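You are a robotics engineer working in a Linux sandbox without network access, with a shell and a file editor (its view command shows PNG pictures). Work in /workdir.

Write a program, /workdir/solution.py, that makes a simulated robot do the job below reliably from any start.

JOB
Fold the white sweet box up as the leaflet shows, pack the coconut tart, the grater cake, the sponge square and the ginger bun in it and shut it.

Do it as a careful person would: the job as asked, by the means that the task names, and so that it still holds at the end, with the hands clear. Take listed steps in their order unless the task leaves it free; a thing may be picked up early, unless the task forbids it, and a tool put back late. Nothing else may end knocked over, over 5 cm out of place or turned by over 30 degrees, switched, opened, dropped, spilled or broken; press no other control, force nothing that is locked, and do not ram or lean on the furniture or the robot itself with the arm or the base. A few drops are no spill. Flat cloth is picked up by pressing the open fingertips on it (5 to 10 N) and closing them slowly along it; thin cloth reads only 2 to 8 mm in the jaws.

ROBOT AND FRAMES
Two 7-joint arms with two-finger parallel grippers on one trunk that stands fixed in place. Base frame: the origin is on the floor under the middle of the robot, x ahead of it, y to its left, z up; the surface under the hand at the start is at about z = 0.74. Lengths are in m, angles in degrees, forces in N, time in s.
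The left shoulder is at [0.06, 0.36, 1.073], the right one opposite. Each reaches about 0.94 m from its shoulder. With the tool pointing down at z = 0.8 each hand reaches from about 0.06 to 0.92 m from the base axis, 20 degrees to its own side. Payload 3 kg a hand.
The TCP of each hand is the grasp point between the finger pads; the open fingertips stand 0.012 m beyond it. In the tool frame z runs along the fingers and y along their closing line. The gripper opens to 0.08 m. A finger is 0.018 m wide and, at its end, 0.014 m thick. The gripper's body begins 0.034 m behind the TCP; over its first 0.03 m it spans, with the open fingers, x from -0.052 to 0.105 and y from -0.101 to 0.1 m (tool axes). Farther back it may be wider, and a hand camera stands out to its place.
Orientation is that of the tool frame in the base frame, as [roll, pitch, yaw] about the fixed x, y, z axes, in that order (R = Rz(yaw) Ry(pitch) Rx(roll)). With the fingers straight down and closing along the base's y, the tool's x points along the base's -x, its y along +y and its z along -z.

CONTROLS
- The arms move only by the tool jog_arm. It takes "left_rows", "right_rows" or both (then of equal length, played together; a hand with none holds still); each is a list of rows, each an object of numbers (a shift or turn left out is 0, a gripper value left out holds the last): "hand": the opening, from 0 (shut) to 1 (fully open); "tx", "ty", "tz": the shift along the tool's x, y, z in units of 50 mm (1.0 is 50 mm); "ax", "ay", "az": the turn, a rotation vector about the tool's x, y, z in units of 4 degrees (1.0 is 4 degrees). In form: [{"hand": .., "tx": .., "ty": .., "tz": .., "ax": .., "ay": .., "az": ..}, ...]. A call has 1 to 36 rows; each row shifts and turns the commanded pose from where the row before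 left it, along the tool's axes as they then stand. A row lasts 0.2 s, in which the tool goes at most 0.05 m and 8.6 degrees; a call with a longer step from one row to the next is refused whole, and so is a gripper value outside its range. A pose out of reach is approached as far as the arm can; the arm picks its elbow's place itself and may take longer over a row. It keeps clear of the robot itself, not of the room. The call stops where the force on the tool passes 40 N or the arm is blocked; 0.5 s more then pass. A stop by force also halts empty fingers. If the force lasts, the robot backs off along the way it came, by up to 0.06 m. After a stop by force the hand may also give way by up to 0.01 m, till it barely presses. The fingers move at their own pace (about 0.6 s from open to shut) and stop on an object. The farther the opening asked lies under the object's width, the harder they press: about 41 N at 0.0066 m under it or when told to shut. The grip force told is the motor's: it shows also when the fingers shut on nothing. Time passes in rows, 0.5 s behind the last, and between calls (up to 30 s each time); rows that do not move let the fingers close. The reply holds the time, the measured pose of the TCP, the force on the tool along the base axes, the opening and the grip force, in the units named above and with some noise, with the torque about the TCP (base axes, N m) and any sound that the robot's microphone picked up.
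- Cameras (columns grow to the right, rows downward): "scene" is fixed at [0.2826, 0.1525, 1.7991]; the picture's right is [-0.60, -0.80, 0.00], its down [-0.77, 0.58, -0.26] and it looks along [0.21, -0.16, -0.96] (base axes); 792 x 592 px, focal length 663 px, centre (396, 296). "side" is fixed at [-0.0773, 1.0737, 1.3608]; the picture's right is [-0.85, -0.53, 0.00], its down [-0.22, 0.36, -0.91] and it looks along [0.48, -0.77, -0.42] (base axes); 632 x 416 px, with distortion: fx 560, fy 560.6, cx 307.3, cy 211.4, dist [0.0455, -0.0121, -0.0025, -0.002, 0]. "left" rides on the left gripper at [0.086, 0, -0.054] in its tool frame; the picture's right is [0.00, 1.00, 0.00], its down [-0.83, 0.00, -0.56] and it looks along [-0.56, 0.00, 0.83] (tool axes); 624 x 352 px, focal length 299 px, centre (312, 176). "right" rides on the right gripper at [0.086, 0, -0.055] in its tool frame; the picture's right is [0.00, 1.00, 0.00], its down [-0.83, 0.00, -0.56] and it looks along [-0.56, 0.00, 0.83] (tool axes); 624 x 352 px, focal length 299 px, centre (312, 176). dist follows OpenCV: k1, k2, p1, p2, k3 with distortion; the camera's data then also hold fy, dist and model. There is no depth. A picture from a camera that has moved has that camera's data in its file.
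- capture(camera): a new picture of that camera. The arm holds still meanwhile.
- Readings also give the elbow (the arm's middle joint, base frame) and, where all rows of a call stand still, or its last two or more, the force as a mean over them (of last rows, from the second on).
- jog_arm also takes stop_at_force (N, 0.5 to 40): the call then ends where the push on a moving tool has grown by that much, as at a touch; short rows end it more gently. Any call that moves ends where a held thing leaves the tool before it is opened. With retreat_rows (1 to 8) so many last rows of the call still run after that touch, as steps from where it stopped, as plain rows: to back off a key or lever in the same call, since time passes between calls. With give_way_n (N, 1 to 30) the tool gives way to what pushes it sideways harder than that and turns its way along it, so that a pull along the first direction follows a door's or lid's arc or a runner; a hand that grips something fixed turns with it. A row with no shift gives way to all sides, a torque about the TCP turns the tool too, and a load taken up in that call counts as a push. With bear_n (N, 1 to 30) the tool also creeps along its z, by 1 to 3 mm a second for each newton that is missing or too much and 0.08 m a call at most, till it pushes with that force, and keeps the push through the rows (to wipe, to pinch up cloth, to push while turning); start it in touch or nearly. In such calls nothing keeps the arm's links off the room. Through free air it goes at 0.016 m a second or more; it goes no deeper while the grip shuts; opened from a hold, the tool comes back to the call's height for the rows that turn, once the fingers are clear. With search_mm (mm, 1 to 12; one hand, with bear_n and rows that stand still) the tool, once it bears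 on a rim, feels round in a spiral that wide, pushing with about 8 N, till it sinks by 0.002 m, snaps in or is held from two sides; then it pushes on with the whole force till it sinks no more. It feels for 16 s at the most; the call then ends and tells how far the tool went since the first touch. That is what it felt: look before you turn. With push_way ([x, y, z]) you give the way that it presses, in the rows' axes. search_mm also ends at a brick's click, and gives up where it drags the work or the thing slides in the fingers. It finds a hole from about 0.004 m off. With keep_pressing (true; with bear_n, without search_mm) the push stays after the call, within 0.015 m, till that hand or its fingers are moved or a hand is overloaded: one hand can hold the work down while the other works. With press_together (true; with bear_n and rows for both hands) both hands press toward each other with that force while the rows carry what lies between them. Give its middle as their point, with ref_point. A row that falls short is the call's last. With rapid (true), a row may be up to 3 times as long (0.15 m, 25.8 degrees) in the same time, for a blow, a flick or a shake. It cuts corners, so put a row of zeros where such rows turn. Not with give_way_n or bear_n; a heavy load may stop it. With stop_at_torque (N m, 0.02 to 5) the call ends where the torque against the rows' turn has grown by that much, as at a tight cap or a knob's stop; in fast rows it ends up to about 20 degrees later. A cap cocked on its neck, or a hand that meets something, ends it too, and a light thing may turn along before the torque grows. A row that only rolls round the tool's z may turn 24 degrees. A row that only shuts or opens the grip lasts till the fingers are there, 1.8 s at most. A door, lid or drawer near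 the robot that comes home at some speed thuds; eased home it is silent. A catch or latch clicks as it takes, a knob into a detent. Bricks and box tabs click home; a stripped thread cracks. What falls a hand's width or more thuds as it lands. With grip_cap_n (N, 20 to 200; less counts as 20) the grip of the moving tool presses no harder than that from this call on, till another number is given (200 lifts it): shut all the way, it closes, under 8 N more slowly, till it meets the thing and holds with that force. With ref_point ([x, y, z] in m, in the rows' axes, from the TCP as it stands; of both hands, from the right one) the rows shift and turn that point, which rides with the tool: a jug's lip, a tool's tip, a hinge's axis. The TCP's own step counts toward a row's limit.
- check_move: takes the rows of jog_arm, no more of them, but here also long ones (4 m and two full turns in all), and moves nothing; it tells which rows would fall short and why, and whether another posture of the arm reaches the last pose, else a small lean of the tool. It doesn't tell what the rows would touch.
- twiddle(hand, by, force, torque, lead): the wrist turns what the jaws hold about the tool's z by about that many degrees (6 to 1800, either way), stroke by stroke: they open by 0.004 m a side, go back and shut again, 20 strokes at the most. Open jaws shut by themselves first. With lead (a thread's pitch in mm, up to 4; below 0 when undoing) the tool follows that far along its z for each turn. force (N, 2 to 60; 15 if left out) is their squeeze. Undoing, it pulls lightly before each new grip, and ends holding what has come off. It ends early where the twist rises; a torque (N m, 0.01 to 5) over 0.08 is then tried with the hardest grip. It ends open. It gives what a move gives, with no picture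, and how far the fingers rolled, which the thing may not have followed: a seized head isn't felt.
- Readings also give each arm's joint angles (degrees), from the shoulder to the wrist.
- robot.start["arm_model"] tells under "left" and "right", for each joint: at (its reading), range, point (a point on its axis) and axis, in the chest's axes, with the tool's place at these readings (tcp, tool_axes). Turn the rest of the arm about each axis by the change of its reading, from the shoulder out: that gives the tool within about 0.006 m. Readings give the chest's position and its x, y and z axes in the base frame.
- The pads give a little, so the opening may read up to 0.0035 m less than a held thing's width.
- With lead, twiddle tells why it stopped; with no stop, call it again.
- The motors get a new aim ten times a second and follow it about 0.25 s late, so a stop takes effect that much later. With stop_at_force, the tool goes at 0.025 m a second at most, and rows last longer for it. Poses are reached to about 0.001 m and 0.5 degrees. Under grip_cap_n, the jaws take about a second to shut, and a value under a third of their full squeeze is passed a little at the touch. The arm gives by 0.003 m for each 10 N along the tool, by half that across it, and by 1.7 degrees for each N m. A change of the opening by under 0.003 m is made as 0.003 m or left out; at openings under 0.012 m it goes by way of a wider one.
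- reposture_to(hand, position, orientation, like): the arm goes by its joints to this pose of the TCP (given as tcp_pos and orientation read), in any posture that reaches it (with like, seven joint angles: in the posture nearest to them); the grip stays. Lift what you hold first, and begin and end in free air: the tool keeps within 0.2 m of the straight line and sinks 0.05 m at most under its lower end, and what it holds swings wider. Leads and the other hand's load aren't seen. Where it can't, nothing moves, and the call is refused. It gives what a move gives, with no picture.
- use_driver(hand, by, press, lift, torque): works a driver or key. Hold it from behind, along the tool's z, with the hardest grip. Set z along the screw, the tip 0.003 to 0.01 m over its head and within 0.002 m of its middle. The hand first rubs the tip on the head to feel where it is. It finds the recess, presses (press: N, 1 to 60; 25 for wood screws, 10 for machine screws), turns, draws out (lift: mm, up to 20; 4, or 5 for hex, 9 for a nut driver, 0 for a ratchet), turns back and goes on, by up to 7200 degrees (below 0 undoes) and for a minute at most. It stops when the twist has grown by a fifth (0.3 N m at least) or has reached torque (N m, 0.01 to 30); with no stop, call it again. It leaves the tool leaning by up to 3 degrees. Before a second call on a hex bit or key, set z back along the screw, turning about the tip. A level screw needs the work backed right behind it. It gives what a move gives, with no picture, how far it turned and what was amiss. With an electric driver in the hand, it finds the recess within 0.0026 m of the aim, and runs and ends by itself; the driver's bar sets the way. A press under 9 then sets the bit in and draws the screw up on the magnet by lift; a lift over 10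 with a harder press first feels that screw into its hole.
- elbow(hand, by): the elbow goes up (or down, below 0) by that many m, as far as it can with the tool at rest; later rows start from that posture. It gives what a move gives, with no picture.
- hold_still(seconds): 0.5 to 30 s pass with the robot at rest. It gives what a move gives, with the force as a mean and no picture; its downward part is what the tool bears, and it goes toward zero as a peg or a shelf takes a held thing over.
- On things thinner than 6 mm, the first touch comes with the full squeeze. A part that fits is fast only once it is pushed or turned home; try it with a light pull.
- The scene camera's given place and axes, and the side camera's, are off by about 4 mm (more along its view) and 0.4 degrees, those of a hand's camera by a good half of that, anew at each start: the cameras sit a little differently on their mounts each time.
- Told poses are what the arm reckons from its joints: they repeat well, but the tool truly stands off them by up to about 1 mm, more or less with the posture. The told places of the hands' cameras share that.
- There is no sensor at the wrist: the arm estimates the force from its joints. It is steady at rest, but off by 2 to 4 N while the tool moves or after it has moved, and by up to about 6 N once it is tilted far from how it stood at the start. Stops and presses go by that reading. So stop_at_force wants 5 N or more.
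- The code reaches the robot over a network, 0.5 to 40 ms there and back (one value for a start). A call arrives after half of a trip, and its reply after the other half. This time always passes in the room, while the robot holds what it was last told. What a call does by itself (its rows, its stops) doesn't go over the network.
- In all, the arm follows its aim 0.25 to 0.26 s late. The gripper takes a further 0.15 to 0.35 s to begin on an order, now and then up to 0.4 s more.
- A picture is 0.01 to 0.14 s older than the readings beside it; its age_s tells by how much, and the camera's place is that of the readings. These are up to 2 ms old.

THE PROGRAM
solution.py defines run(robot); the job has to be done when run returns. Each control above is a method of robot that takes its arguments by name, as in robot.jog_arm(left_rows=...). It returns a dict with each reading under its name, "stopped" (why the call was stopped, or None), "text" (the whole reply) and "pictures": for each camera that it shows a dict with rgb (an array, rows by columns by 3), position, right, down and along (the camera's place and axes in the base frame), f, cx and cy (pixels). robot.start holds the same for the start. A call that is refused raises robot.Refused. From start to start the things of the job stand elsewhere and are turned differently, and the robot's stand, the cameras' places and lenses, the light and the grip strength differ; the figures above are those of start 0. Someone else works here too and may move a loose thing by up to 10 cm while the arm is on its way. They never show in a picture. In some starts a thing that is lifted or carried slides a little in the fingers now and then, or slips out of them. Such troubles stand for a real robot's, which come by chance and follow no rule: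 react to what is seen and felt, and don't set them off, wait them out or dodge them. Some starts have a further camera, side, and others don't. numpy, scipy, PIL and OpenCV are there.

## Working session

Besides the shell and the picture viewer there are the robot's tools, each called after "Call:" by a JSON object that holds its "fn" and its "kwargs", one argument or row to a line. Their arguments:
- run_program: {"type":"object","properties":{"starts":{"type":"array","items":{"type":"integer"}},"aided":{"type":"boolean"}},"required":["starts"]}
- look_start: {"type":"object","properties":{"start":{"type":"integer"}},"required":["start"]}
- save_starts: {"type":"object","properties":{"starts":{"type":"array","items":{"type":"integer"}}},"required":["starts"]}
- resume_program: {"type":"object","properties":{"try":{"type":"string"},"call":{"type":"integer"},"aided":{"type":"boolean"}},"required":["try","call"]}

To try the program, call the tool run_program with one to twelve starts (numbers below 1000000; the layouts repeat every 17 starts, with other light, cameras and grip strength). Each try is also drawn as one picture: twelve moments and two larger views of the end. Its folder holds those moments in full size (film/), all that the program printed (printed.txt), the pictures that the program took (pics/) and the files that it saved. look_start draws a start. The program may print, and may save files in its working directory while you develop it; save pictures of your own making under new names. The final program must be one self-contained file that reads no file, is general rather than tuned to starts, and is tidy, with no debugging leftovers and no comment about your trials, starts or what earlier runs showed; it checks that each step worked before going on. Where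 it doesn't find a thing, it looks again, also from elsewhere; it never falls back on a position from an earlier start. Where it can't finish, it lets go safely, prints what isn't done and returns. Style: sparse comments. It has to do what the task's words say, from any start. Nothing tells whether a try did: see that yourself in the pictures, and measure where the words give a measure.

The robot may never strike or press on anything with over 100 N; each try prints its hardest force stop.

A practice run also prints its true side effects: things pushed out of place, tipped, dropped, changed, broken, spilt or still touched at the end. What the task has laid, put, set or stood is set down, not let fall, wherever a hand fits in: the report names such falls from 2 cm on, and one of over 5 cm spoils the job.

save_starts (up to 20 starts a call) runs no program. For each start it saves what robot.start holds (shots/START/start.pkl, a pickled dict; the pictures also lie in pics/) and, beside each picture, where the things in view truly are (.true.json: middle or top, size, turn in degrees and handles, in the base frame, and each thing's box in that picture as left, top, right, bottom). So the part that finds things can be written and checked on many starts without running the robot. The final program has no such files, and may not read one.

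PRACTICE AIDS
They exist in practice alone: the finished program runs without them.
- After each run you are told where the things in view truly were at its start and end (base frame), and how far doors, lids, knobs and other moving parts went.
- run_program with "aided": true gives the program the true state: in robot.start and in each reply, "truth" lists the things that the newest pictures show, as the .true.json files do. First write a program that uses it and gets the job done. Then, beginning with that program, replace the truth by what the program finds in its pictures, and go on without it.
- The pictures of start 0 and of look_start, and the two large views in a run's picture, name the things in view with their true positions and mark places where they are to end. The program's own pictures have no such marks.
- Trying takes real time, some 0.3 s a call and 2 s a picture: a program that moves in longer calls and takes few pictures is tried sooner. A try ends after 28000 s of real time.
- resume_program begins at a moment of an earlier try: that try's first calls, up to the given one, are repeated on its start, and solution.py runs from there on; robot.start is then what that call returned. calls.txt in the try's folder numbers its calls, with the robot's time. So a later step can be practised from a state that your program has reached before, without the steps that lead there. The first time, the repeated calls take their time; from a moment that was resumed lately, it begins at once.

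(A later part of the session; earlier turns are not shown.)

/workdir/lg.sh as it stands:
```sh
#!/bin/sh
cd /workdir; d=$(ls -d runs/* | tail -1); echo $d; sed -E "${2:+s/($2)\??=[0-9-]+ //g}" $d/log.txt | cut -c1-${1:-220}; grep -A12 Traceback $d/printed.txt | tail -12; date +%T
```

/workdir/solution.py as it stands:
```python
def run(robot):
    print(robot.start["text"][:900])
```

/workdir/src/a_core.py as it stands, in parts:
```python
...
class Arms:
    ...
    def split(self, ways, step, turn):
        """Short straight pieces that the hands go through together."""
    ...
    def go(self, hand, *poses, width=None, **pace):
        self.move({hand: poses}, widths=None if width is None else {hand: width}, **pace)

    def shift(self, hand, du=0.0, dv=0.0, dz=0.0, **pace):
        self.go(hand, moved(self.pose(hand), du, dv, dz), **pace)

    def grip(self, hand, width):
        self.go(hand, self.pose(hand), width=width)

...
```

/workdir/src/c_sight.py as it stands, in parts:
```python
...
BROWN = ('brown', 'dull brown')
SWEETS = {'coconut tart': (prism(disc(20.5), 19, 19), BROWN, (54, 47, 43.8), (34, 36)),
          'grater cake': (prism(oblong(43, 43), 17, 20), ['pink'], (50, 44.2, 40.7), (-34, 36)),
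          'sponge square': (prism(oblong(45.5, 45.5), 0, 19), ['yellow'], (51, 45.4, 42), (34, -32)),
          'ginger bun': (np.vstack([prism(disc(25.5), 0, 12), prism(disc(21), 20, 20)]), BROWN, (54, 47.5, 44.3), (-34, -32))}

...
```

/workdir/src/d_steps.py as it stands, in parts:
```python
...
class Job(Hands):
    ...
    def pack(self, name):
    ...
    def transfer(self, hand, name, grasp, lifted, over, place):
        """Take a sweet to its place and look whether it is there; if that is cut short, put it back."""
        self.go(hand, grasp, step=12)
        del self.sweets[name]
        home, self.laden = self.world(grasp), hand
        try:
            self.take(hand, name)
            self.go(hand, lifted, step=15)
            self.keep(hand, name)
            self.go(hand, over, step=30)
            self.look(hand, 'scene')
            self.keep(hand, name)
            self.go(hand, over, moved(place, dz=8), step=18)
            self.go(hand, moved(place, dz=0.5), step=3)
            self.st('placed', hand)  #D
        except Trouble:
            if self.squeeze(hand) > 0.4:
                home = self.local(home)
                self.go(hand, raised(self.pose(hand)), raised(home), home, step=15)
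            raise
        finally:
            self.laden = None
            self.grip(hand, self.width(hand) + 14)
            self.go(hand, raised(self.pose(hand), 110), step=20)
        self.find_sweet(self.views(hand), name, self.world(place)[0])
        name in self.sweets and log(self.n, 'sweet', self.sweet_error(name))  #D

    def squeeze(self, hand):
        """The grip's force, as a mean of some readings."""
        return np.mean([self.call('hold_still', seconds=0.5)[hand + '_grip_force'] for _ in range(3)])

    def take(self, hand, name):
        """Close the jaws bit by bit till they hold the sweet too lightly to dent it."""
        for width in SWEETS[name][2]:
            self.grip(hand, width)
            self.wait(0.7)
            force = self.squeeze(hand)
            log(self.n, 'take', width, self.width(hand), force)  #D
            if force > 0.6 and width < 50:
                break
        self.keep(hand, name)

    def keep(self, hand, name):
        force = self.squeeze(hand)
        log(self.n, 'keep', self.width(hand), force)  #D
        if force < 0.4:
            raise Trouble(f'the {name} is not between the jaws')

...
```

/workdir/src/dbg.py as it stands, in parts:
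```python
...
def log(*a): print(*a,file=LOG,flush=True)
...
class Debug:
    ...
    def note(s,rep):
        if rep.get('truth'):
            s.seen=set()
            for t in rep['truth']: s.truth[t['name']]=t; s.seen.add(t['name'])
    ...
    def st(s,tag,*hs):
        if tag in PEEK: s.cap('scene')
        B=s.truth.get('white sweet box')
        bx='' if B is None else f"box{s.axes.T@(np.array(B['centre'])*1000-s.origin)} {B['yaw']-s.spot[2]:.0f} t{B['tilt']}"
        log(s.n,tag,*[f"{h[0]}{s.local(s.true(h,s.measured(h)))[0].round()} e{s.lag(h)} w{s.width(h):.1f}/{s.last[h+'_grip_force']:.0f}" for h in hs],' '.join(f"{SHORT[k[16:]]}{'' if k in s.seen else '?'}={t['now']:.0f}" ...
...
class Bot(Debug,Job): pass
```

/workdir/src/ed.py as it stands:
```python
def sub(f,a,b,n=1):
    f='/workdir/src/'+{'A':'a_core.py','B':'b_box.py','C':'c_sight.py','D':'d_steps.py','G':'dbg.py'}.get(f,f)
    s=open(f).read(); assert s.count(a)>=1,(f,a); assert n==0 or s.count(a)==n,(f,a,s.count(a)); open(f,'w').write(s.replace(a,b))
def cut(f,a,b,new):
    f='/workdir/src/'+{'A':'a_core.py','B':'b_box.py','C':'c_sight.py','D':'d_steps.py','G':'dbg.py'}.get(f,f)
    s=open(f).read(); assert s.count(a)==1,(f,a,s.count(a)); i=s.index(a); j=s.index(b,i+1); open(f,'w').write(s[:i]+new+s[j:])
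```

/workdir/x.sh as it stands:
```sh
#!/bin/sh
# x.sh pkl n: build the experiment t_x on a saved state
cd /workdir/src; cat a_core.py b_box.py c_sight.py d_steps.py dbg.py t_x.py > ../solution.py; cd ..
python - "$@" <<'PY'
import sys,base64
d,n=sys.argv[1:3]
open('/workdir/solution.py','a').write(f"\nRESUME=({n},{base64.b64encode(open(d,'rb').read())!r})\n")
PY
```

Call:
{"fn": "resume_program", "kwargs": {
  "try": "109_start16",
  "call": 463
}}

```text
start 16: the program ran to its end; ended at 667 s after 0 calls; force stops 0; side effects: sweet gizzada broken; sweet gizzada is still touched; picture: runs/114_start16/film.png
truly, at the start (base frame, m): white sweet box middle [0.609, 0.234, 0.741], turned -19.0 degrees; coconut tart middle [0.732, -0.286, 0.762], turned -14.0 degrees; white sweet box inside top [0.61, 0.236, 0.743], turned -19.0 degrees; grater cake middle [0.752, -0.207, 0.762], turned -10.0 degrees; sponge square middle [0.772, -0.127, 0.762], turned -19.0 degrees; ginger bun middle [0.792, -0.048, 0.762], turned -14.0 degrees; white sweet box left front ear middle [0.472, 0.163, 0.741], turned to -0.0 degrees (shut 90.0, open 0.0); white sweet box front wall middle [0.572, 0.129, 0.741], turned to -0.0 degrees (shut 90.0, open 0.0); white sweet box wall top middle [0.563, 0.103, 0.741], turned to -0.0 degrees (shut 90.0, open 0.0); white sweet box left side middle [0.509, 0.269, 0.741], turned to 0.0 degrees (shut 90.0, open 0.0); white sweet box inner wall middle [0.554, 0.077, 0.741], turned to 0.0 degrees (shut 90.0, open 0.0); white sweet box right front ear middle [0.672, 0.093, 0.741], turned to -0.0 degrees (shut 90.0, open 0.0); white sweet box left back ear middle [0.545, 0.374, 0.741], turned to 0.0 degrees (shut 90.0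, open 0.0); white sweet box right side middle [0.709, 0.199, 0.741], turned to 0.0 degrees (shut 90.0, open 0.0); white sweet box back wall middle [0.646, 0.339, 0.741], turned to -0.0 degrees (shut 90.0, open 0.0); white sweet box right back ear middle [0.746, 0.304, 0.741], turned to 0.0 degrees (shut 90.0, open 0.0)
truly, at the end (base frame, m): white sweet box middle [0.593, 0.12, 0.741], turned 8.0 degrees; coconut tart middle [0.732, -0.286, 0.762], turned -14.0 degrees; white sweet box inside top [0.593, 0.121, 0.743], turned 8.0 degrees; grater cake middle [0.752, -0.207, 0.762], turned -10.0 degrees; sponge square middle [0.772, -0.127, 0.762], turned -19.0 degrees; ginger bun middle [0.792, -0.048, 0.762], turned -14.0 degrees; cooling board middle [0.762, -0.167, 0.746], turned -14.0 degrees; white sweet box lid flap middle [0.568, 0.297, 0.925], turned to 100.0 degrees (shut 90.0, open 0.0); white sweet box right lid wing middle [0.657, 0.277, 0.858], turned to 61.1 degrees (shut 90.0, open 0.0); white sweet box lid middle [0.57, 0.278, 0.847], turned to 19.6 degrees (shut 90.0, open 0.0); white sweet box left lid wing middle [0.487, 0.253, 0.858], turned to 61.2 degrees (shut 90.0, open 0.0); white sweet box right back ear middle [0.635, 0.21, 0.767], turned to 88.3 degrees (shut 90.0, open 0.0); white sweet box back wall middle [0.578, 0.223, 0.758], turned to 42.8 degrees (shut 90.0, open 0.0); white sweet box front wall middle [0.605, 0.034, 0.766], turned to 89.5 degrees (shut 90.0, open 0.0); white sweet box wall top middle [0.605, 0.037, 0.791], turned to 80.8 degrees (shut 90.0, open 0.0); white sweet box inner wall middle [0.604, 0.041, 0.767], turned to 98.2 degrees (shut 90.0, open 0.0)
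truly, parts that move: white sweet box left front ear turns from 90 (shut) to 0 (open) degrees: -0 at the start, -0 to -0 on the way, -0 at the end; white sweet box front wall turns from 90 (shut) to 0 (open) degrees: -0 at the start, -0 to 89.5 on the way, 89.5 at the end; white sweet box wall top turns from 90 (shut) to 0 (open) degrees: -0 at the start, -0 to 80.8 on the way, 80.8 at the end; white sweet box left side turns from 90 (shut) to 0 (open) degrees: 0 at the start, 0 to 88.8 on the way, 88.8 at the end; white sweet box inner wall turns from 90 (shut) to 0 (open) degrees: 0 at the start, 0 to 98.2 on the way, 98.2 at the end; white sweet box right front ear turns from 90 (shut) to 0 (open) degrees: -0 at the start, -0 to -0 on the way, -0 at the end; white sweet box left back ear turns from 90 (shut) to 0 (open) degrees: 0 at the start, 0 to 88.4 on the way, 88.4 at the end; white sweet box right side turns from 90 (shut) to 0 (open) degrees: 0 at the start, 0 to 88.8 on the way, 88.8 at the end
t: 666.7
left_tcp_pos: [0.6753, 0.4969, 0.9191]
left_orientation: [-179.9, -45.7, -98.9]
left_ft_force: [-0.4, 0.2, -0.2]
left_mean force: [-0.36, 0.26, -0.1]
left_ft_torque: [-0.09, 0.06, -0.11]
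left_width: 0.0
left_grip_force: 30.4
left_joint angles: [-21.9, 39.1, -2.1, 86.6, 38.6, 85.0, 43.0]
left_elbow: [0.3031, 0.461, 1.2661]
right_tcp_pos: [0.7295, -0.2861, 0.7683]
right_orientation: [-180.0, 0.0, 180.0]
right_ft_force: [-0.2, 1.5, -0.1]
right_mean force: [-0.23, 1.57, 0.0]
right_ft_torque: [-0.42, -0.14, -0.09]
right_width: 0.0395
right_grip_force: 9.7
right_joint angles: [9.1, 46.7, -3.1, 95.8, 3.7, 37.6, 4.0]
right_elbow: [0.3438, -0.319, 1.23]
right joints allow a turn about the tool's z of: [140.0, -240.0]
chest position: [-0.0, -0.0001, 1.0727]
chest axes: [[1.0, 0.0, 0.0], [0.0, 1.0, 0.0], [0.0, 0.0, 1.0]]
stopped in row 1 (right hand): the held thing left the tool; the comm
```

```bash
cd /workdir; cat > src/t_x.py <<'E'
import base64
class Stop(Exception): pass
def run(robot):
    b=Bot(robot); b.note(robot.start)
    n,blob=RESUME; st,aim,*_=pickle.loads(base64.b64decode(blob)); b.n=n
    for k,v in st.items(): setattr(b,k,v)
    def raw(hand,w,dz=0):
        t=b.last['t']; r=robot.jog_arm(**{hand+'_rows':[{'hand':w/80,'tz':dz/50}]}); s=f"{'S' if r['stopped'] else ''}{1000*r[hand+'_width']:.1f}"; t=r['t']-t
        a=[]
        for i in range(2 if w<50 else 1): r=robot.hold_still(seconds=0.5); a.append(1000*r[hand+'_width'])
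        b.last={**b.last,**r}
        return s+''.join(f'>{x:.1f}' for x in a if abs(x-float(s.strip('S')))>.5)+(f'({t:.1f})' if LONG else '')
    def transfer(hand,name,grasp,*a):
        global LONG
        b.go(hand,grasp,step=12)
        for dz,n in ((0.3,60),(0,60)):
            out=[]
            for i in range(n):
                LONG=i<3; raw(hand,55,-dz); out.append(raw(hand,47,dz))
            log(dz,*out)
        b.grip(hand,62); b.shift(hand,dz=60); raise Stop
    b.transfer=transfer
    with suppress(Stop): b.pack('coconut tart')
E
./x.sh runs/109_start16/state451.pkl 451
```

```text
(no output)
```

Call:
{"fn": "resume_program", "kwargs": {
  "try": "109_start16",
  "call": 451
}}

```text
start 16: the program ran to its end; ended at 1292 s after 608 calls; force stops 0; side effects: none; picture: runs/115_start16/film.png
truly, at the start (base frame, m): white sweet box middle [0.609, 0.234, 0.741], turned -19.0 degrees; coconut tart middle [0.732, -0.286, 0.762], turned -14.0 degrees; white sweet box inside top [0.61, 0.236, 0.743], turned -19.0 degrees; grater cake middle [0.752, -0.207, 0.762], turned -10.0 degrees; sponge square middle [0.772, -0.127, 0.762], turned -19.0 degrees; ginger bun middle [0.792, -0.048, 0.762], turned -14.0 degrees; white sweet box left front ear middle [0.472, 0.163, 0.741], turned to -0.0 degrees (shut 90.0, open 0.0); white sweet box front wall middle [0.572, 0.129, 0.741], turned to -0.0 degrees (shut 90.0, open 0.0); white sweet box wall top middle [0.563, 0.103, 0.741], turned to -0.0 degrees (shut 90.0, open 0.0); white sweet box left side middle [0.509, 0.269, 0.741], turned to 0.0 degrees (shut 90.0, open 0.0); white sweet box inner wall middle [0.554, 0.077, 0.741], turned to 0.0 degrees (shut 90.0, open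 0.0); white sweet box right front ear middle [0.672, 0.093, 0.741], turned to -0.0 degrees (shut 90.0, open 0.0); white sweet box left back ear middle [0.545, 0.374, 0.741], turned to 0.0 degrees (shut 90.0, open 0.0); white sweet box right side middle [0.709, 0.199, 0.741], turned to 0.0 degrees (shut 90.0, open 0.0); white sweet box back wall middle [0.646, 0.339, 0.741], turned to -0.0 degrees (shut 90.0, open 0.0); white sweet box right back ear middle [0.746, 0.304, 0.741], turned to 0.0 degrees (shut 90.0, open 0.0)
truly, at the end (base frame, m): white sweet box middle [0.593, 0.12, 0.741], turned 8.0 degrees; coconut tart middle [0.731, -0.287, 0.762], turned -11.0 degrees; white sweet box inside top [0.593, 0.121, 0.743], turned 8.0 degrees; grater cake middle [0.752, -0.207, 0.762], turned -10.0 degrees; sponge square middle [0.772, -0.127, 0.762], turned -19.0 degrees; ginger bun middle [0.792, -0.047, 0.762], turned -14.0 degrees; cooling board middle [0.762, -0.167, 0.746], turned -14.0 degrees; white sweet box lid flap middle [0.568, 0.297, 0.925], turned to 100.0 degrees (shut 90.0, open 0.0); white sweet box right lid wing middle [0.657, 0.277, 0.858], turned to 61.1 degrees (shut 90.0, open 0.0); white sweet box lid middle [0.57, 0.278, 0.847], turned to 19.6 degrees (shut 90.0, open 0.0); white sweet box left lid wing middle [0.487, 0.253, 0.858], turned to 61.2 degrees (shut 90.0, open 0.0); white sweet box right back ear middle [0.635, 0.21, 0.767], turned to 88.3 degrees (shut 90.0, open 0.0); white sweet box back wall middle [0.578, 0.223, 0.758], turned to 42.8 degrees (shut 90.0, open 0.0); white sweet box wall top middle [0.605, 0.037, 0.791], turned to 80.8 degrees (shut 90.0, open 0.0); white sweet box front wall middle [0.605, 0.034, 0.766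], turned to 89.5 degrees (shut 90.0, open 0.0); white sweet box inner wall middle [0.604, 0.041, 0.767], turned to 98.2 degrees (shut 90.0, open 0.0)
truly, parts that move: white sweet box left front ear turns from 90 (shut) to 0 (open) degrees: -0 at the start, -0 to -0 on the way, -0 at the end; white sweet box front wall turns from 90 (shut) to 0 (open) degrees: -0 at the start, -0 to 89.5 on the way, 89.5 at the end; white sweet box wall top turns from 90 (shut) to 0 (open) degrees: -0 at the start, -0 to 80.8 on the way, 80.8 at the end; white sweet box left side turns from 90 (shut) to 0 (open) degrees: 0 at the start, 0 to 88.8 on the way, 88.8 at the end; white sweet box inner wall turns from 90 (shut) to 0 (open) degrees: 0 at the start, 0 to 98.2 on the way, 98.2 at the end; white sweet box right front ear turns from 90 (shut) to 0 (open) degrees: -0 at the start, -0 to -0 on the way, -0 at the end; white sweet box left back ear turns from 90 (shut) to 0 (open) degrees: 0 at the start, 0 to 88.4 on the way, 88.4 at the end; white sweet box right side turns from 90 (shut) to 0 (open) degrees: 0 at the start, 0 to 88.8 on the way, 88.8 at the end
```

```bash
cd /workdir; ./lg.sh 1500 | tail -3
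```

```text
0.3 S45.6(0.9) S46.0(1.1) 47.3(1.1) S39.7>47.7>47.0 45.6 45.4>48.3 45.1>48.3>46.6 47.0 45.4 45.6 45.8 47.5 46.0 47.5 S45.8 47.5 46.0 47.5 47.3 S45.8 47.5 S46.0 47.7 47.5 S46.0 47.7 47.5 S45.8 47.5 46.0 47.7 47.5 S45.8 47.5 47.3 S45.8 47.5 S45.8 47.7 47.5 S46.0 47.7 46.0 47.7 47.5 S45.8 47.7 47.5 S45.8 47.7 47.3 S46.0 47.5 45.8 47.5 47.3 S45.8 47.5 S45.8 47.5
0 45.6(0.9) 47.0(0.9) 47.0>44.3(1.6) 47.5 45.6 45.6 45.6 47.0 45.4>48.1>46.2 45.4>48.3>48.3 45.4 45.4 45.4 47.3 45.6 47.5 S45.8 47.7 47.3 S46.0 47.7 47.5 S45.8 47.7 47.5 S45.8 47.0 45.4 45.6 45.4 47.0 45.1>48.1>48.3 45.6 45.8 47.0 47.7 47.5 45.8 47.5 S45.8 47.7 47.3 S45.4>48.3>48.3 45.4 45.6 47.0 47.3 45.4 45.4 45.6>48.3>48.3 45.4 45.4 45.6 45.6 45.4 47.0 S45.6 47.5 S45.8 47.3
15:06:23
```

```bash
cd /workdir; sed -i 's/for dz,n in ((0.3,60),(0,60)):/for dz,n,w0 in ((3,40,56),(3,30,68)):/; s/raw(hand,55,-dz)/raw(hand,w0,-dz)/; s/raw(hand,47,dz)/raw(hand,47.5,dz)/; s/        b.go(hand,grasp,step=12)/        b.go(hand,grasp,step=12); b.grip(hand,60)/' src/t_x.py; ./x.sh runs/109_start16/state451.pkl 451
```

```text
(no output)
```

Call:
{"fn": "resume_program", "kwargs": {
  "try": "109_start16",
  "call": 451
}}

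```text
start 16: the program ran to its end; ended at 1052 s after 359 calls; force stops 0; side effects: none; picture: runs/116_start16/film.png
truly, at the start (base frame, m): white sweet box middle [0.609, 0.234, 0.741], turned -19.0 degrees; coconut tart middle [0.732, -0.286, 0.762], turned -14.0 degrees; white sweet box inside top [0.61, 0.236, 0.743], turned -19.0 degrees; grater cake middle [0.752, -0.207, 0.762], turned -10.0 degrees; sponge square middle [0.772, -0.127, 0.762], turned -19.0 degrees; ginger bun middle [0.792, -0.048, 0.762], turned -14.0 degrees; white sweet box left front ear middle [0.472, 0.163, 0.741], turned to -0.0 degrees (shut 90.0, open 0.0); white sweet box front wall middle [0.572, 0.129, 0.741], turned to -0.0 degrees (shut 90.0, open 0.0); white sweet box wall top middle [0.563, 0.103, 0.741], turned to -0.0 degrees (shut 90.0, open 0.0); white sweet box left side middle [0.509, 0.269, 0.741], turned to 0.0 degrees (shut 90.0, open 0.0); white sweet box inner wall middle [0.554, 0.077, 0.741], turned to 0.0 degrees (shut 90.0, open 0.0); white sweet box right front ear middle [0.672, 0.093, 0.741], turned to -0.0 degrees (shut 90.0, open 0.0); white sweet box left back ear middle [0.545, 0.374, 0.741], turned to 0.0 degrees (shut 90.0, open 0.0); white sweet box right side middle [0.709, 0.199, 0.741], turned to 0.0 degrees (shut 90.0, open 0.0); white sweet box back wall middle [0.646, 0.339, 0.741], turned to -0.0 degrees (shut 90.0, open 0.0); white sweet box right back ear middle [0.746, 0.304, 0.741], turned to 0.0 degrees (shut 90.0, open 0.0)
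truly, at the end (base frame, m): white sweet box middle [0.593, 0.12, 0.741], turned 8.0 degrees; coconut tart middle [0.728, -0.286, 0.762], turned -11.0 degrees; white sweet box inside top [0.593, 0.121, 0.743], turned 8.0 degrees; grater cake middle [0.752, -0.207, 0.762], turned -10.0 degrees; sponge square middle [0.772, -0.127, 0.762], turned -19.0 degrees; ginger bun middle [0.792, -0.048, 0.762], turned -14.0 degrees; cooling board middle [0.762, -0.167, 0.746], turned -14.0 degrees; white sweet box lid flap middle [0.568, 0.297, 0.925], turned to 100.0 degrees (shut 90.0, open 0.0); white sweet box right lid wing middle [0.657, 0.277, 0.858], turned to 61.1 degrees (shut 90.0, open 0.0); white sweet box lid middle [0.57, 0.278, 0.847], turned to 19.6 degrees (shut 90.0, open 0.0); white sweet box left lid wing middle [0.487, 0.253, 0.858], turned to 61.2 degrees (shut 90.0, open 0.0); white sweet box right back ear middle [0.635, 0.21, 0.767], turned to 88.3 degrees (shut 90.0, open 0.0); white sweet box back wall middle [0.578, 0.223, 0.758], turned to 42.8 degrees (shut 90.0, open 0.0); white sweet box wall top middle [0.605, 0.037, 0.791], turned to 80.8 degrees (shut 90.0, open 0.0); white sweet box front wall middle [0.605, 0.034, 0.766], turned to 89.5 degrees (shut 90.0, open 0.0); white sweet box inner wall middle [0.604, 0.041, 0.767], turned to 98.2 degrees (shut 90.0, open 0.0)
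truly, parts that move: white sweet box left front ear turns from 90 (shut) to 0 (open) degrees: -0 at the start, -0 to -0 on the way, -0 at the end; white sweet box front wall turns from 90 (shut) to 0 (open) degrees: -0 at the start, -0 to 89.5 on the way, 89.5 at the end; white sweet box wall top turns from 90 (shut) to 0 (open) degrees: -0 at the start, -0 to 80.8 on the way, 80.8 at the end; white sweet box left side turns from 90 (shut) to 0 (open) degrees: 0 at the start, 0 to 88.8 on the way, 88.8 at the end; white sweet box inner wall turns from 90 (shut) to 0 (open) degrees: 0 at the start, 0 to 98.2 on the way, 98.2 at the end; white sweet box right front ear turns from 90 (shut) to 0 (open) degrees: -0 at the start, -0 to -0 on the way, -0 at the end; white sweet box left back ear turns from 90 (shut) to 0 (open) degrees: 0 at the start, 0 to 88.4 on the way, 88.4 at the end; white sweet box right side turns from 90 (shut) to 0 (open) degrees: 0 at the start, 0 to 88.8 on the way, 88.8 at the end
```

```bash
cd /workdir; ./lg.sh 1500 | tail -3
```

```text
3 S47.5(1.5) S46.0(1.0) S46.0(1.1) S39.9>47.5>47.3 47.5 47.3 47.9 39.5>47.5>47.5 48.1 47.5 47.9 45.6>48.5>48.5 46.0>48.5 47.0>47.7>47.7 45.6>47.7>47.7 45.4>47.7>47.7 46.0>48.5>48.5 48.7 45.6>48.5>48.5 47.5>48.3 45.8 46.0 46.0 46.0 47.5 45.8>48.7>48.7 45.8>48.7>48.7 46.0 47.5 47.9 46.2 46.2 47.9 46.0 46.0 45.8 46.2 47.7 47.9>41.2 48.7
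3 46.2(1.2) 45.8(1.3) 46.0(1.2) 46.2>48.7 46.0>48.7 46.2>48.5>48.7 46.0>48.7>48.7 47.9 47.9 45.8>48.5>48.5 47.5>48.1 45.8>48.7>48.7 45.8>48.7>48.7 39.7>47.9>47.5 47.3 45.6>48.5>48.5 39.7>47.5>47.7 39.5>48.1>47.7 46.0>48.5 46.0>48.7>48.7 46.0 46.0>48.7 46.0>48.7 46.0 46.0 46.0 45.8 46.2>48.7>48.7 46.0 46.0
15:12:14
```

```bash
cd /workdir; sed -i 's/for dz,n,w0 in ((3,40,56),(3,30,68)):/for dz,n,w0,w1 in ((0,40,55,47.45),(0,30,55,46.45),(0,30,55,48.45),(0,30,52,47.45)):/; s/raw(hand,47.5,dz)/raw(hand,w1,dz)/; s/log(dz,\*out)/log(w0,w1,":",*out,b.last[hand+"_grip_force"])/' src/t_x.py; ./x.sh runs/109_start16/state451.pkl 451
```

```text
(no output)
```

Call:
{"fn": "resume_program", "kwargs": {
  "try": "109_start16",
  "call": 451
}}

```text
start 16: the program ran to its end; ended at 1343 s after 659 calls; force stops 0; side effects: sweet gizzada broken; picture: runs/117_start16/film.png
truly, at the start (base frame, m): white sweet box middle [0.609, 0.234, 0.741], turned -19.0 degrees; coconut tart middle [0.732, -0.286, 0.762], turned -14.0 degrees; white sweet box inside top [0.61, 0.236, 0.743], turned -19.0 degrees; grater cake middle [0.752, -0.207, 0.762], turned -10.0 degrees; sponge square middle [0.772, -0.127, 0.762], turned -19.0 degrees; ginger bun middle [0.792, -0.048, 0.762], turned -14.0 degrees; white sweet box left front ear middle [0.472, 0.163, 0.741], turned to -0.0 degrees (shut 90.0, open 0.0); white sweet box front wall middle [0.572, 0.129, 0.741], turned to -0.0 degrees (shut 90.0, open 0.0); white sweet box wall top middle [0.563, 0.103, 0.741], turned to -0.0 degrees (shut 90.0, open 0.0); white sweet box left side middle [0.509, 0.269, 0.741], turned to 0.0 degrees (shut 90.0, open 0.0); white sweet box inner wall middle [0.554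, 0.077, 0.741], turned to 0.0 degrees (shut 90.0, open 0.0); white sweet box right front ear middle [0.672, 0.093, 0.741], turned to -0.0 degrees (shut 90.0, open 0.0); white sweet box left back ear middle [0.545, 0.374, 0.741], turned to 0.0 degrees (shut 90.0, open 0.0); white sweet box right side middle [0.709, 0.199, 0.741], turned to 0.0 degrees (shut 90.0, open 0.0); white sweet box back wall middle [0.646, 0.339, 0.741], turned to -0.0 degrees (shut 90.0, open 0.0); white sweet box right back ear middle [0.746, 0.304, 0.741], turned to 0.0 degrees (shut 90.0, open 0.0)
truly, at the end (base frame, m): white sweet box middle [0.593, 0.12, 0.741], turned 8.0 degrees; coconut tart middle [0.732, -0.288, 0.762], turned -11.0 degrees; white sweet box inside top [0.593, 0.121, 0.743], turned 8.0 degrees; grater cake middle [0.752, -0.206, 0.762], turned -10.0 degrees; sponge square middle [0.772, -0.127, 0.762], turned -19.0 degrees; ginger bun middle [0.792, -0.047, 0.762], turned -14.0 degrees; cooling board middle [0.762, -0.167, 0.746], turned -14.0 degrees; white sweet box lid flap middle [0.568, 0.297, 0.925], turned to 100.0 degrees (shut 90.0, open 0.0); white sweet box right lid wing middle [0.657, 0.277, 0.858], turned to 61.1 degrees (shut 90.0, open 0.0); white sweet box lid middle [0.57, 0.278, 0.847], turned to 19.6 degrees (shut 90.0, open 0.0); white sweet box left lid wing middle [0.487, 0.253, 0.858], turned to 61.2 degrees (shut 90.0, open 0.0); white sweet box right back ear middle [0.635, 0.21, 0.767], turned to 88.3 degrees (shut 90.0, open 0.0); white sweet box back wall middle [0.578, 0.223, 0.758], turned to 42.8 degrees (shut 90.0, open 0.0); white sweet box wall top middle [0.605, 0.037, 0.791], turned to 80.8 degrees (shut 90.0, open 0.0);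 white sweet box front wall middle [0.605, 0.034, 0.766], turned to 89.5 degrees (shut 90.0, open 0.0); white sweet box inner wall middle [0.604, 0.041, 0.767], turned to 98.2 degrees (shut 90.0, open 0.0)
truly, parts that move: white sweet box left front ear turns from 90 (shut) to 0 (open) degrees: -0 at the start, -0 to -0 on the way, -0 at the end; white sweet box front wall turns from 90 (shut) to 0 (open) degrees: -0 at the start, -0 to 89.5 on the way, 89.5 at the end; white sweet box wall top turns from 90 (shut) to 0 (open) degrees: -0 at the start, -0 to 80.8 on the way, 80.8 at the end; white sweet box left side turns from 90 (shut) to 0 (open) degrees: 0 at the start, 0 to 88.8 on the way, 88.8 at the end; white sweet box inner wall turns from 90 (shut) to 0 (open) degrees: 0 at the start, 0 to 98.2 on the way, 98.2 at the end; white sweet box right front ear turns from 90 (shut) to 0 (open) degrees: -0 at the start, -0 to -0 on the way, -0 at the end; white sweet box left back ear turns from 90 (shut) to 0 (open) degrees: 0 at the start, 0 to 88.4 on the way, 88.4 at the end; white sweet box right side turns from 90 (shut) to 0 (open) degrees: 0 at the start, 0 to 88.8 on the way, 88.8 at the end
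```

```bash
cd /workdir; ./lg.sh 1500 | tail -5
```

```text
55 47.45 : 47.5(1.2) S46.8(1.2) S46.4(1.1) S46.8 S39.9>48.1>47.5 47.7>42.4 47.5 47.7 45.8>48.5>48.5 47.0 46.0>48.5 45.8 47.7 S46.2 46.0 46.0 46.0 46.0 47.7 46.0 47.7 46.0 46.0 47.5 46.0 47.7 45.8 46.0 46.0 47.7 48.1 47.9 S46.0 46.0 47.7 45.8 47.5 46.2 47.9 46.0 2.2
55 46.45 : 46.6(1.1) 45.4(1.3) 45.6(1.4) 45.6 44.9 46.8 45.6 S45.8 45.6 45.1 46.8 S45.1 46.6 45.8 38.9>46.8>46.8 44.9 46.8 45.1 S45.4 46.6 S45.1 46.8 44.9 46.6 S44.9 S46.4 45.1 46.8 S45.1 46.8 3.0
55 48.45 : 48.9(0.9) 48.9(1.1) 48.9(1.2) 48.9 48.9 48.9 48.9 48.9 48.9 48.9 48.9 48.9 48.9 48.9 48.9 48.9 48.9 48.9 48.9 48.9 48.9 48.9 48.9 48.9 48.9 48.9 48.9 48.9 48.9 48.9 0.0
52 47.45 : 47.9(1.1) 47.9(1.2) 47.9(1.4) 47.9 47.9 47.9 47.9 47.9 47.9 47.9 47.9 47.9 47.9 47.9 47.9 47.9 47.9 47.9 47.9 47.9 47.9 47.9 47.9 47.9 47.9 47.9 47.9 47.9 47.9 47.9 0.0
15:19:33
```

```bash
cd /workdir; cat > src/t_x.py <<'E'
import base64
class Stop(Exception): pass
def run(robot):
    b=Bot(robot); b.note(robot.start)
    n,blob=RESUME; st,aim,*_=pickle.loads(base64.b64decode(blob)); b.n=n
    for k,v in st.items(): setattr(b,k,v)
    def raw(hand,w,look=True):
        r=robot.jog_arm(**{hand+'_rows':[{'hand':w/80}]}); s=f"{'S' if r['stopped'] else ''}{1000*r[hand+'_width']:.1f}"
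        a=[]; f=[]
        for i in range(2*look): r=robot.hold_still(seconds=0.5); a.append(1000*r[hand+'_width']); f.append(r[hand+'_grip_force'])
        b.last={**b.last,**r}
        return s+''.join(f'>{x:.1f}' for x in a if abs(x-float(s.strip('S')))>.5)+(f'/{np.mean(f):.1f}' if look else '')
    def transfer(hand,name,grasp,*a):
        b.go(hand,grasp,step=12); log(name)
        w0,goals={'coconut tart':(55,(51,50,49,48,47)),'ginger bun':(55,(51,50,49,48,47)),'grater cake':(51,(47,46,45,44,43,42,41)),'sponge square':(52,(48,47,46,45,44,43))}[name]
        for w1 in goals:
            out=[]
            for i in range(10):
                raw(hand,w0,False); out.append(raw(hand,w1+0.35))
                if i==1 and float(out[-1].split('/')[1])<0.3: break
            log('  ',w1,':',*out)
            if float(out[-1].split('/')[1])>3.3: break
        b.grip(hand,62); b.shift(hand,dz=90); raise Stop
    b.transfer=transfer
    for name in SWEETS:
        with suppress(Stop): b.pack(name)
E
./x.sh runs/109_start16/state451.pkl 451
```

```text
(no output)
```

Call:
{"fn": "resume_program", "kwargs": {
  "try": "109_start16",
  "call": 451
}}

```text
start 16: the program ran to its end; ended at 1229 s after 536 calls; force stops 0; side effects: none; picture: runs/118_start16/film.png
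truly, at the start (base frame, m): white sweet box middle [0.609, 0.234, 0.741], turned -19.0 degrees; coconut tart middle [0.732, -0.286, 0.762], turned -14.0 degrees; white sweet box inside top [0.61, 0.236, 0.743], turned -19.0 degrees; grater cake middle [0.752, -0.207, 0.762], turned -10.0 degrees; sponge square middle [0.772, -0.127, 0.762], turned -19.0 degrees; ginger bun middle [0.792, -0.048, 0.762], turned -14.0 degrees; white sweet box left front ear middle [0.472, 0.163, 0.741], turned to -0.0 degrees (shut 90.0, open 0.0); white sweet box front wall middle [0.572, 0.129, 0.741], turned to -0.0 degrees (shut 90.0, open 0.0); white sweet box wall top middle [0.563, 0.103, 0.741], turned to -0.0 degrees (shut 90.0, open 0.0); white sweet box left side middle [0.509, 0.269, 0.741], turned to 0.0 degrees (shut 90.0, open 0.0); white sweet box inner wall middle [0.554, 0.077, 0.741], turned to 0.0 degrees (shut 90.0, open 0.0); white sweet box right front ear middle [0.672, 0.093, 0.741], turned to -0.0 degrees (shut 90.0, open 0.0); white sweet box left back ear middle [0.545, 0.374, 0.741], turned to 0.0 degrees (shut 90.0, open 0.0); white sweet box right side middle [0.709, 0.199, 0.741], turned to 0.0 degrees (shut 90.0, open 0.0); white sweet box back wall middle [0.646, 0.339, 0.741], turned to -0.0 degrees (shut 90.0, open 0.0); white sweet box right back ear middle [0.746, 0.304, 0.741], turned to 0.0 degrees (shut 90.0, open 0.0)
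truly, at the end (base frame, m): white sweet box middle [0.593, 0.12, 0.741], turned 8.0 degrees; coconut tart middle [0.732, -0.286, 0.762], turned -11.0 degrees; grater cake middle [0.752, -0.207, 0.762], turned -10.0 degrees; sponge square middle [0.771, -0.127, 0.762], turned -20.0 degrees; ginger bun middle [0.791, -0.048, 0.762], turned -11.0 degrees; cooling board middle [0.762, -0.167, 0.746], turned -14.0 degrees; white sweet box wall top middle [0.605, 0.037, 0.791], turned to 80.8 degrees (shut 90.0, open 0.0); white sweet box front wall middle [0.605, 0.034, 0.766], turned to 89.5 degrees (shut 90.0, open 0.0); white sweet box inner wall middle [0.604, 0.041, 0.767], turned to 98.2 degrees (shut 90.0, open 0.0); white sweet box lid flap middle [0.568, 0.297, 0.925], turned to 100.0 degrees (shut 90.0, open 0.0); white sweet box right lid wing middle [0.657, 0.277, 0.858], turned to 61.1 degrees (shut 90.0, open 0.0); white sweet box right side middle [0.674, 0.131, 0.766], turned to 88.8 degrees (shut 90.0, open 0.0); white sweet box lid middle [0.57, 0.278, 0.847], turned to 19.6 degrees (shut 90.0, open 0.0); white sweet box left lid wing middle [0.487, 0.253, 0.858], turned to 61.2 degrees (shut 90.0, open 0.0); white sweet box right back ear middle [0.635, 0.21, 0.767], turned to 88.3 degrees (shut 90.0, open 0.0); white sweet box back wall middle [0.578, 0.223, 0.758], turned to 42.8 degrees (shut 90.0, open 0.0)
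truly, parts that move: white sweet box left front ear turns from 90 (shut) to 0 (open) degrees: -0 at the start, -0 to -0 on the way, -0 at the end; white sweet box front wall turns from 90 (shut) to 0 (open) degrees: -0 at the start, -0 to 89.5 on the way, 89.5 at the end; white sweet box wall top turns from 90 (shut) to 0 (open) degrees: -0 at the start, -0 to 80.8 on the way, 80.8 at the end; white sweet box left side turns from 90 (shut) to 0 (open) degrees: 0 at the start, 0 to 88.8 on the way, 88.8 at the end; white sweet box inner wall turns from 90 (shut) to 0 (open) degrees: 0 at the start, 0 to 98.2 on the way, 98.2 at the end; white sweet box right front ear turns from 90 (shut) to 0 (open) degrees: -0 at the start, -0 to -0 on the way, -0 at the end; white sweet box left back ear turns from 90 (shut) to 0 (open) degrees: 0 at the start, 0 to 88.4 on the way, 88.4 at the end; white sweet box right side turns from 90 (shut) to 0 (open) degrees: 0 at the start, 0 to 88.8 on the way, 88.8 at the end
```

```bash
cd /workdir; ./lg.sh 300 | grep -v -E "find|sweet|plan"
```

```text
runs/118_start16
coconut tart
   51 : 51.4/1.1 51.4/0.4 51.4/0.1 51.4/0.1 51.4/0.1 51.4/0.2 51.4/0.1 51.4/0.0 51.4/0.1 51.4/0.0
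   50 : 50.2/1.6 48.3>51.4>51.4/0.1
   49 : 47.9/1.9 49.1/1.6 47.9/1.4 47.9/1.4 49.1/1.4 49.8/1.9 48.1/3.4 49.3/2.9 48.3/2.5 49.6/3.0
   48 : 47.3/3.0 S47.9/2.8 S47.3/2.9 S48.3/2.8 48.5/2.5 S47.9/2.5 48.5/3.3 S48.1/2.5 48.5/2.0 S48.1/3.0
   47 : S46.2/2.6 47.7/2.5 S46.2/1.8 47.9/1.8 S46.2/1.6 S39.9>47.7>47.5/1.4 47.3/1.0 47.5/1.6 46.0/1.3 45.8/1.2
grater cake
   47 : 47.7/0.1 47.7/0.1
   46 : 46.6/0.1 46.6/0.1
   45 : 45.8/0.1 45.8/0.1
   44 : 44.7/0.1 44.7/0.2
   43 : 43.7/0.1 43.7/0.1
   42 : 42.6/0.2 42.6/0.2
   41 : 41.6/0.1 41.6/0.1
sponge square
   48 : 48.5/0.1 48.5/0.1
   47 : 47.5/0.1 47.5/0.1
   46 : 46.4/0.0 46.4/0.1
   45 : 45.6/0.1 45.6/0.1
   44 : 44.5/0.2 44.5/0.1
   43 : 44.5/0.1 43.9>42.6/4.0 43.3/0.9 43.9/2.5 41.8>44.5>44.5/0.2 41.8/4.0 43.7/3.8 43.5/3.2 41.8/4.1 43.9/4.5
ginger bun
   51 : 51.2/1.1 51.4/1.0 51.4/0.3 51.4/0.1 51.4/0.1 51.4/0.1 51.4/0.1 51.4/0.1 51.4/0.1 51.4/0.0
   50 : 50.8>48.9>50.2/3.0 50.4/1.0 50.8>50.2/0.7 50.6/1.7 51.4/0.0 48.3>51.2>51.2/0.4 50.8/1.8 48.5>51.2>51.2/0.0 50.6/1.9 48.5>51.4>51.4/0.1
   49 : 47.9/2.0 S49.3/2.2 48.9>49.6/1.9 47.9/2.1 48.1/1.9 49.6/2.5 47.9/2.4 S49.6/2.1 48.1/2.1 49.6/2.4
   48 : S47.5/2.0 S47.0/2.1 48.7/2.6 47.3/2.4 48.5/2.5 47.5/2.2 S47.5/2.2 S48.3/1.7 48.5/2.3 S47.9/2.1
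   47 : S46.0/2.0 47.5/1.8 S46.2/1.9 S46.2/2.2 47.7/1.9 S46.0/2.1 S47.5/1.1 S46.2/2.1 47.5/2.3 S46.0/2.1
15:27:30
```

```bash
cd /workdir; PYTHONPATH=src python - <<'E'
from ed import *
sub('C',"(54, 47, 43.8)","(55, 48.6, 45.5)")
sub('C',"(54, 47.5, 44.3)","(55, 48.6, 45.5)")
sub('C',"(50, 44.2, 40.7)","(50, 43.8, 40)")
sub('C',"(51, 45.4, 42)","(51, 44.9, 41.8)")
sub('D',"if force > 0.6 and width < 50:","if force > 0.5 and width < 50:")
sub('D',"if force < 0.4:","if force < 0.3:")
sub('D',"if self.squeeze(hand) > 0.4:","if self.squeeze(hand) > 0.3:")
E
cat src/vs.py; python src/vs.py runs/109_start1 667 'ginger bun' 670 672
```

```text
# vs.py dir state name n...: redo find_sweet on saved views and draw it
import sys; sys.path.insert(0,'/workdir/src')
from off import *
d,s,name=sys.argv[1],int(sys.argv[2]),sys.argv[3]
out=[]
for n in map(int,sys.argv[4:]):
    b=at_state(d,s); v=b.blind([load_view(b,d,n)])[0]
    p=b.true(v.camera,b.measured(v.camera))[0] if v.camera!='scene' else b.sweets[name][0]
    ok=b.find_sweet([v],name,p); print(ok,b.sweets.get(name))
    im=v.rgb[...,::-1].copy(); pal=np.uint8([(0,0,160),(255,255,255),(80,160,200),(0,200,255),(255,0,255),(0,255,255),(30,70,120),(0,0,0),(0,255,0)])
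    km=pal[v.kind]; km[~v.clear]//=3
    if ok:
        P=b.sweets[name][0]+SWEETS[name][0]@Rz(b.sweets[name][1]).T
        cv2.polylines(im,[cv2.convexHull(np.int32(v.project(P)[0]))],True,(0,255,0),1)
    out.append(np.hstack([im,km]))
cv2.imwrite('/tmp/m.png',np.vstack(out))
True (array([ 643.9, -250.9,  752. ]), np.float64(-0.0))
False (array([ 644., -252.,  752.]), np.float64(-0.0))
```

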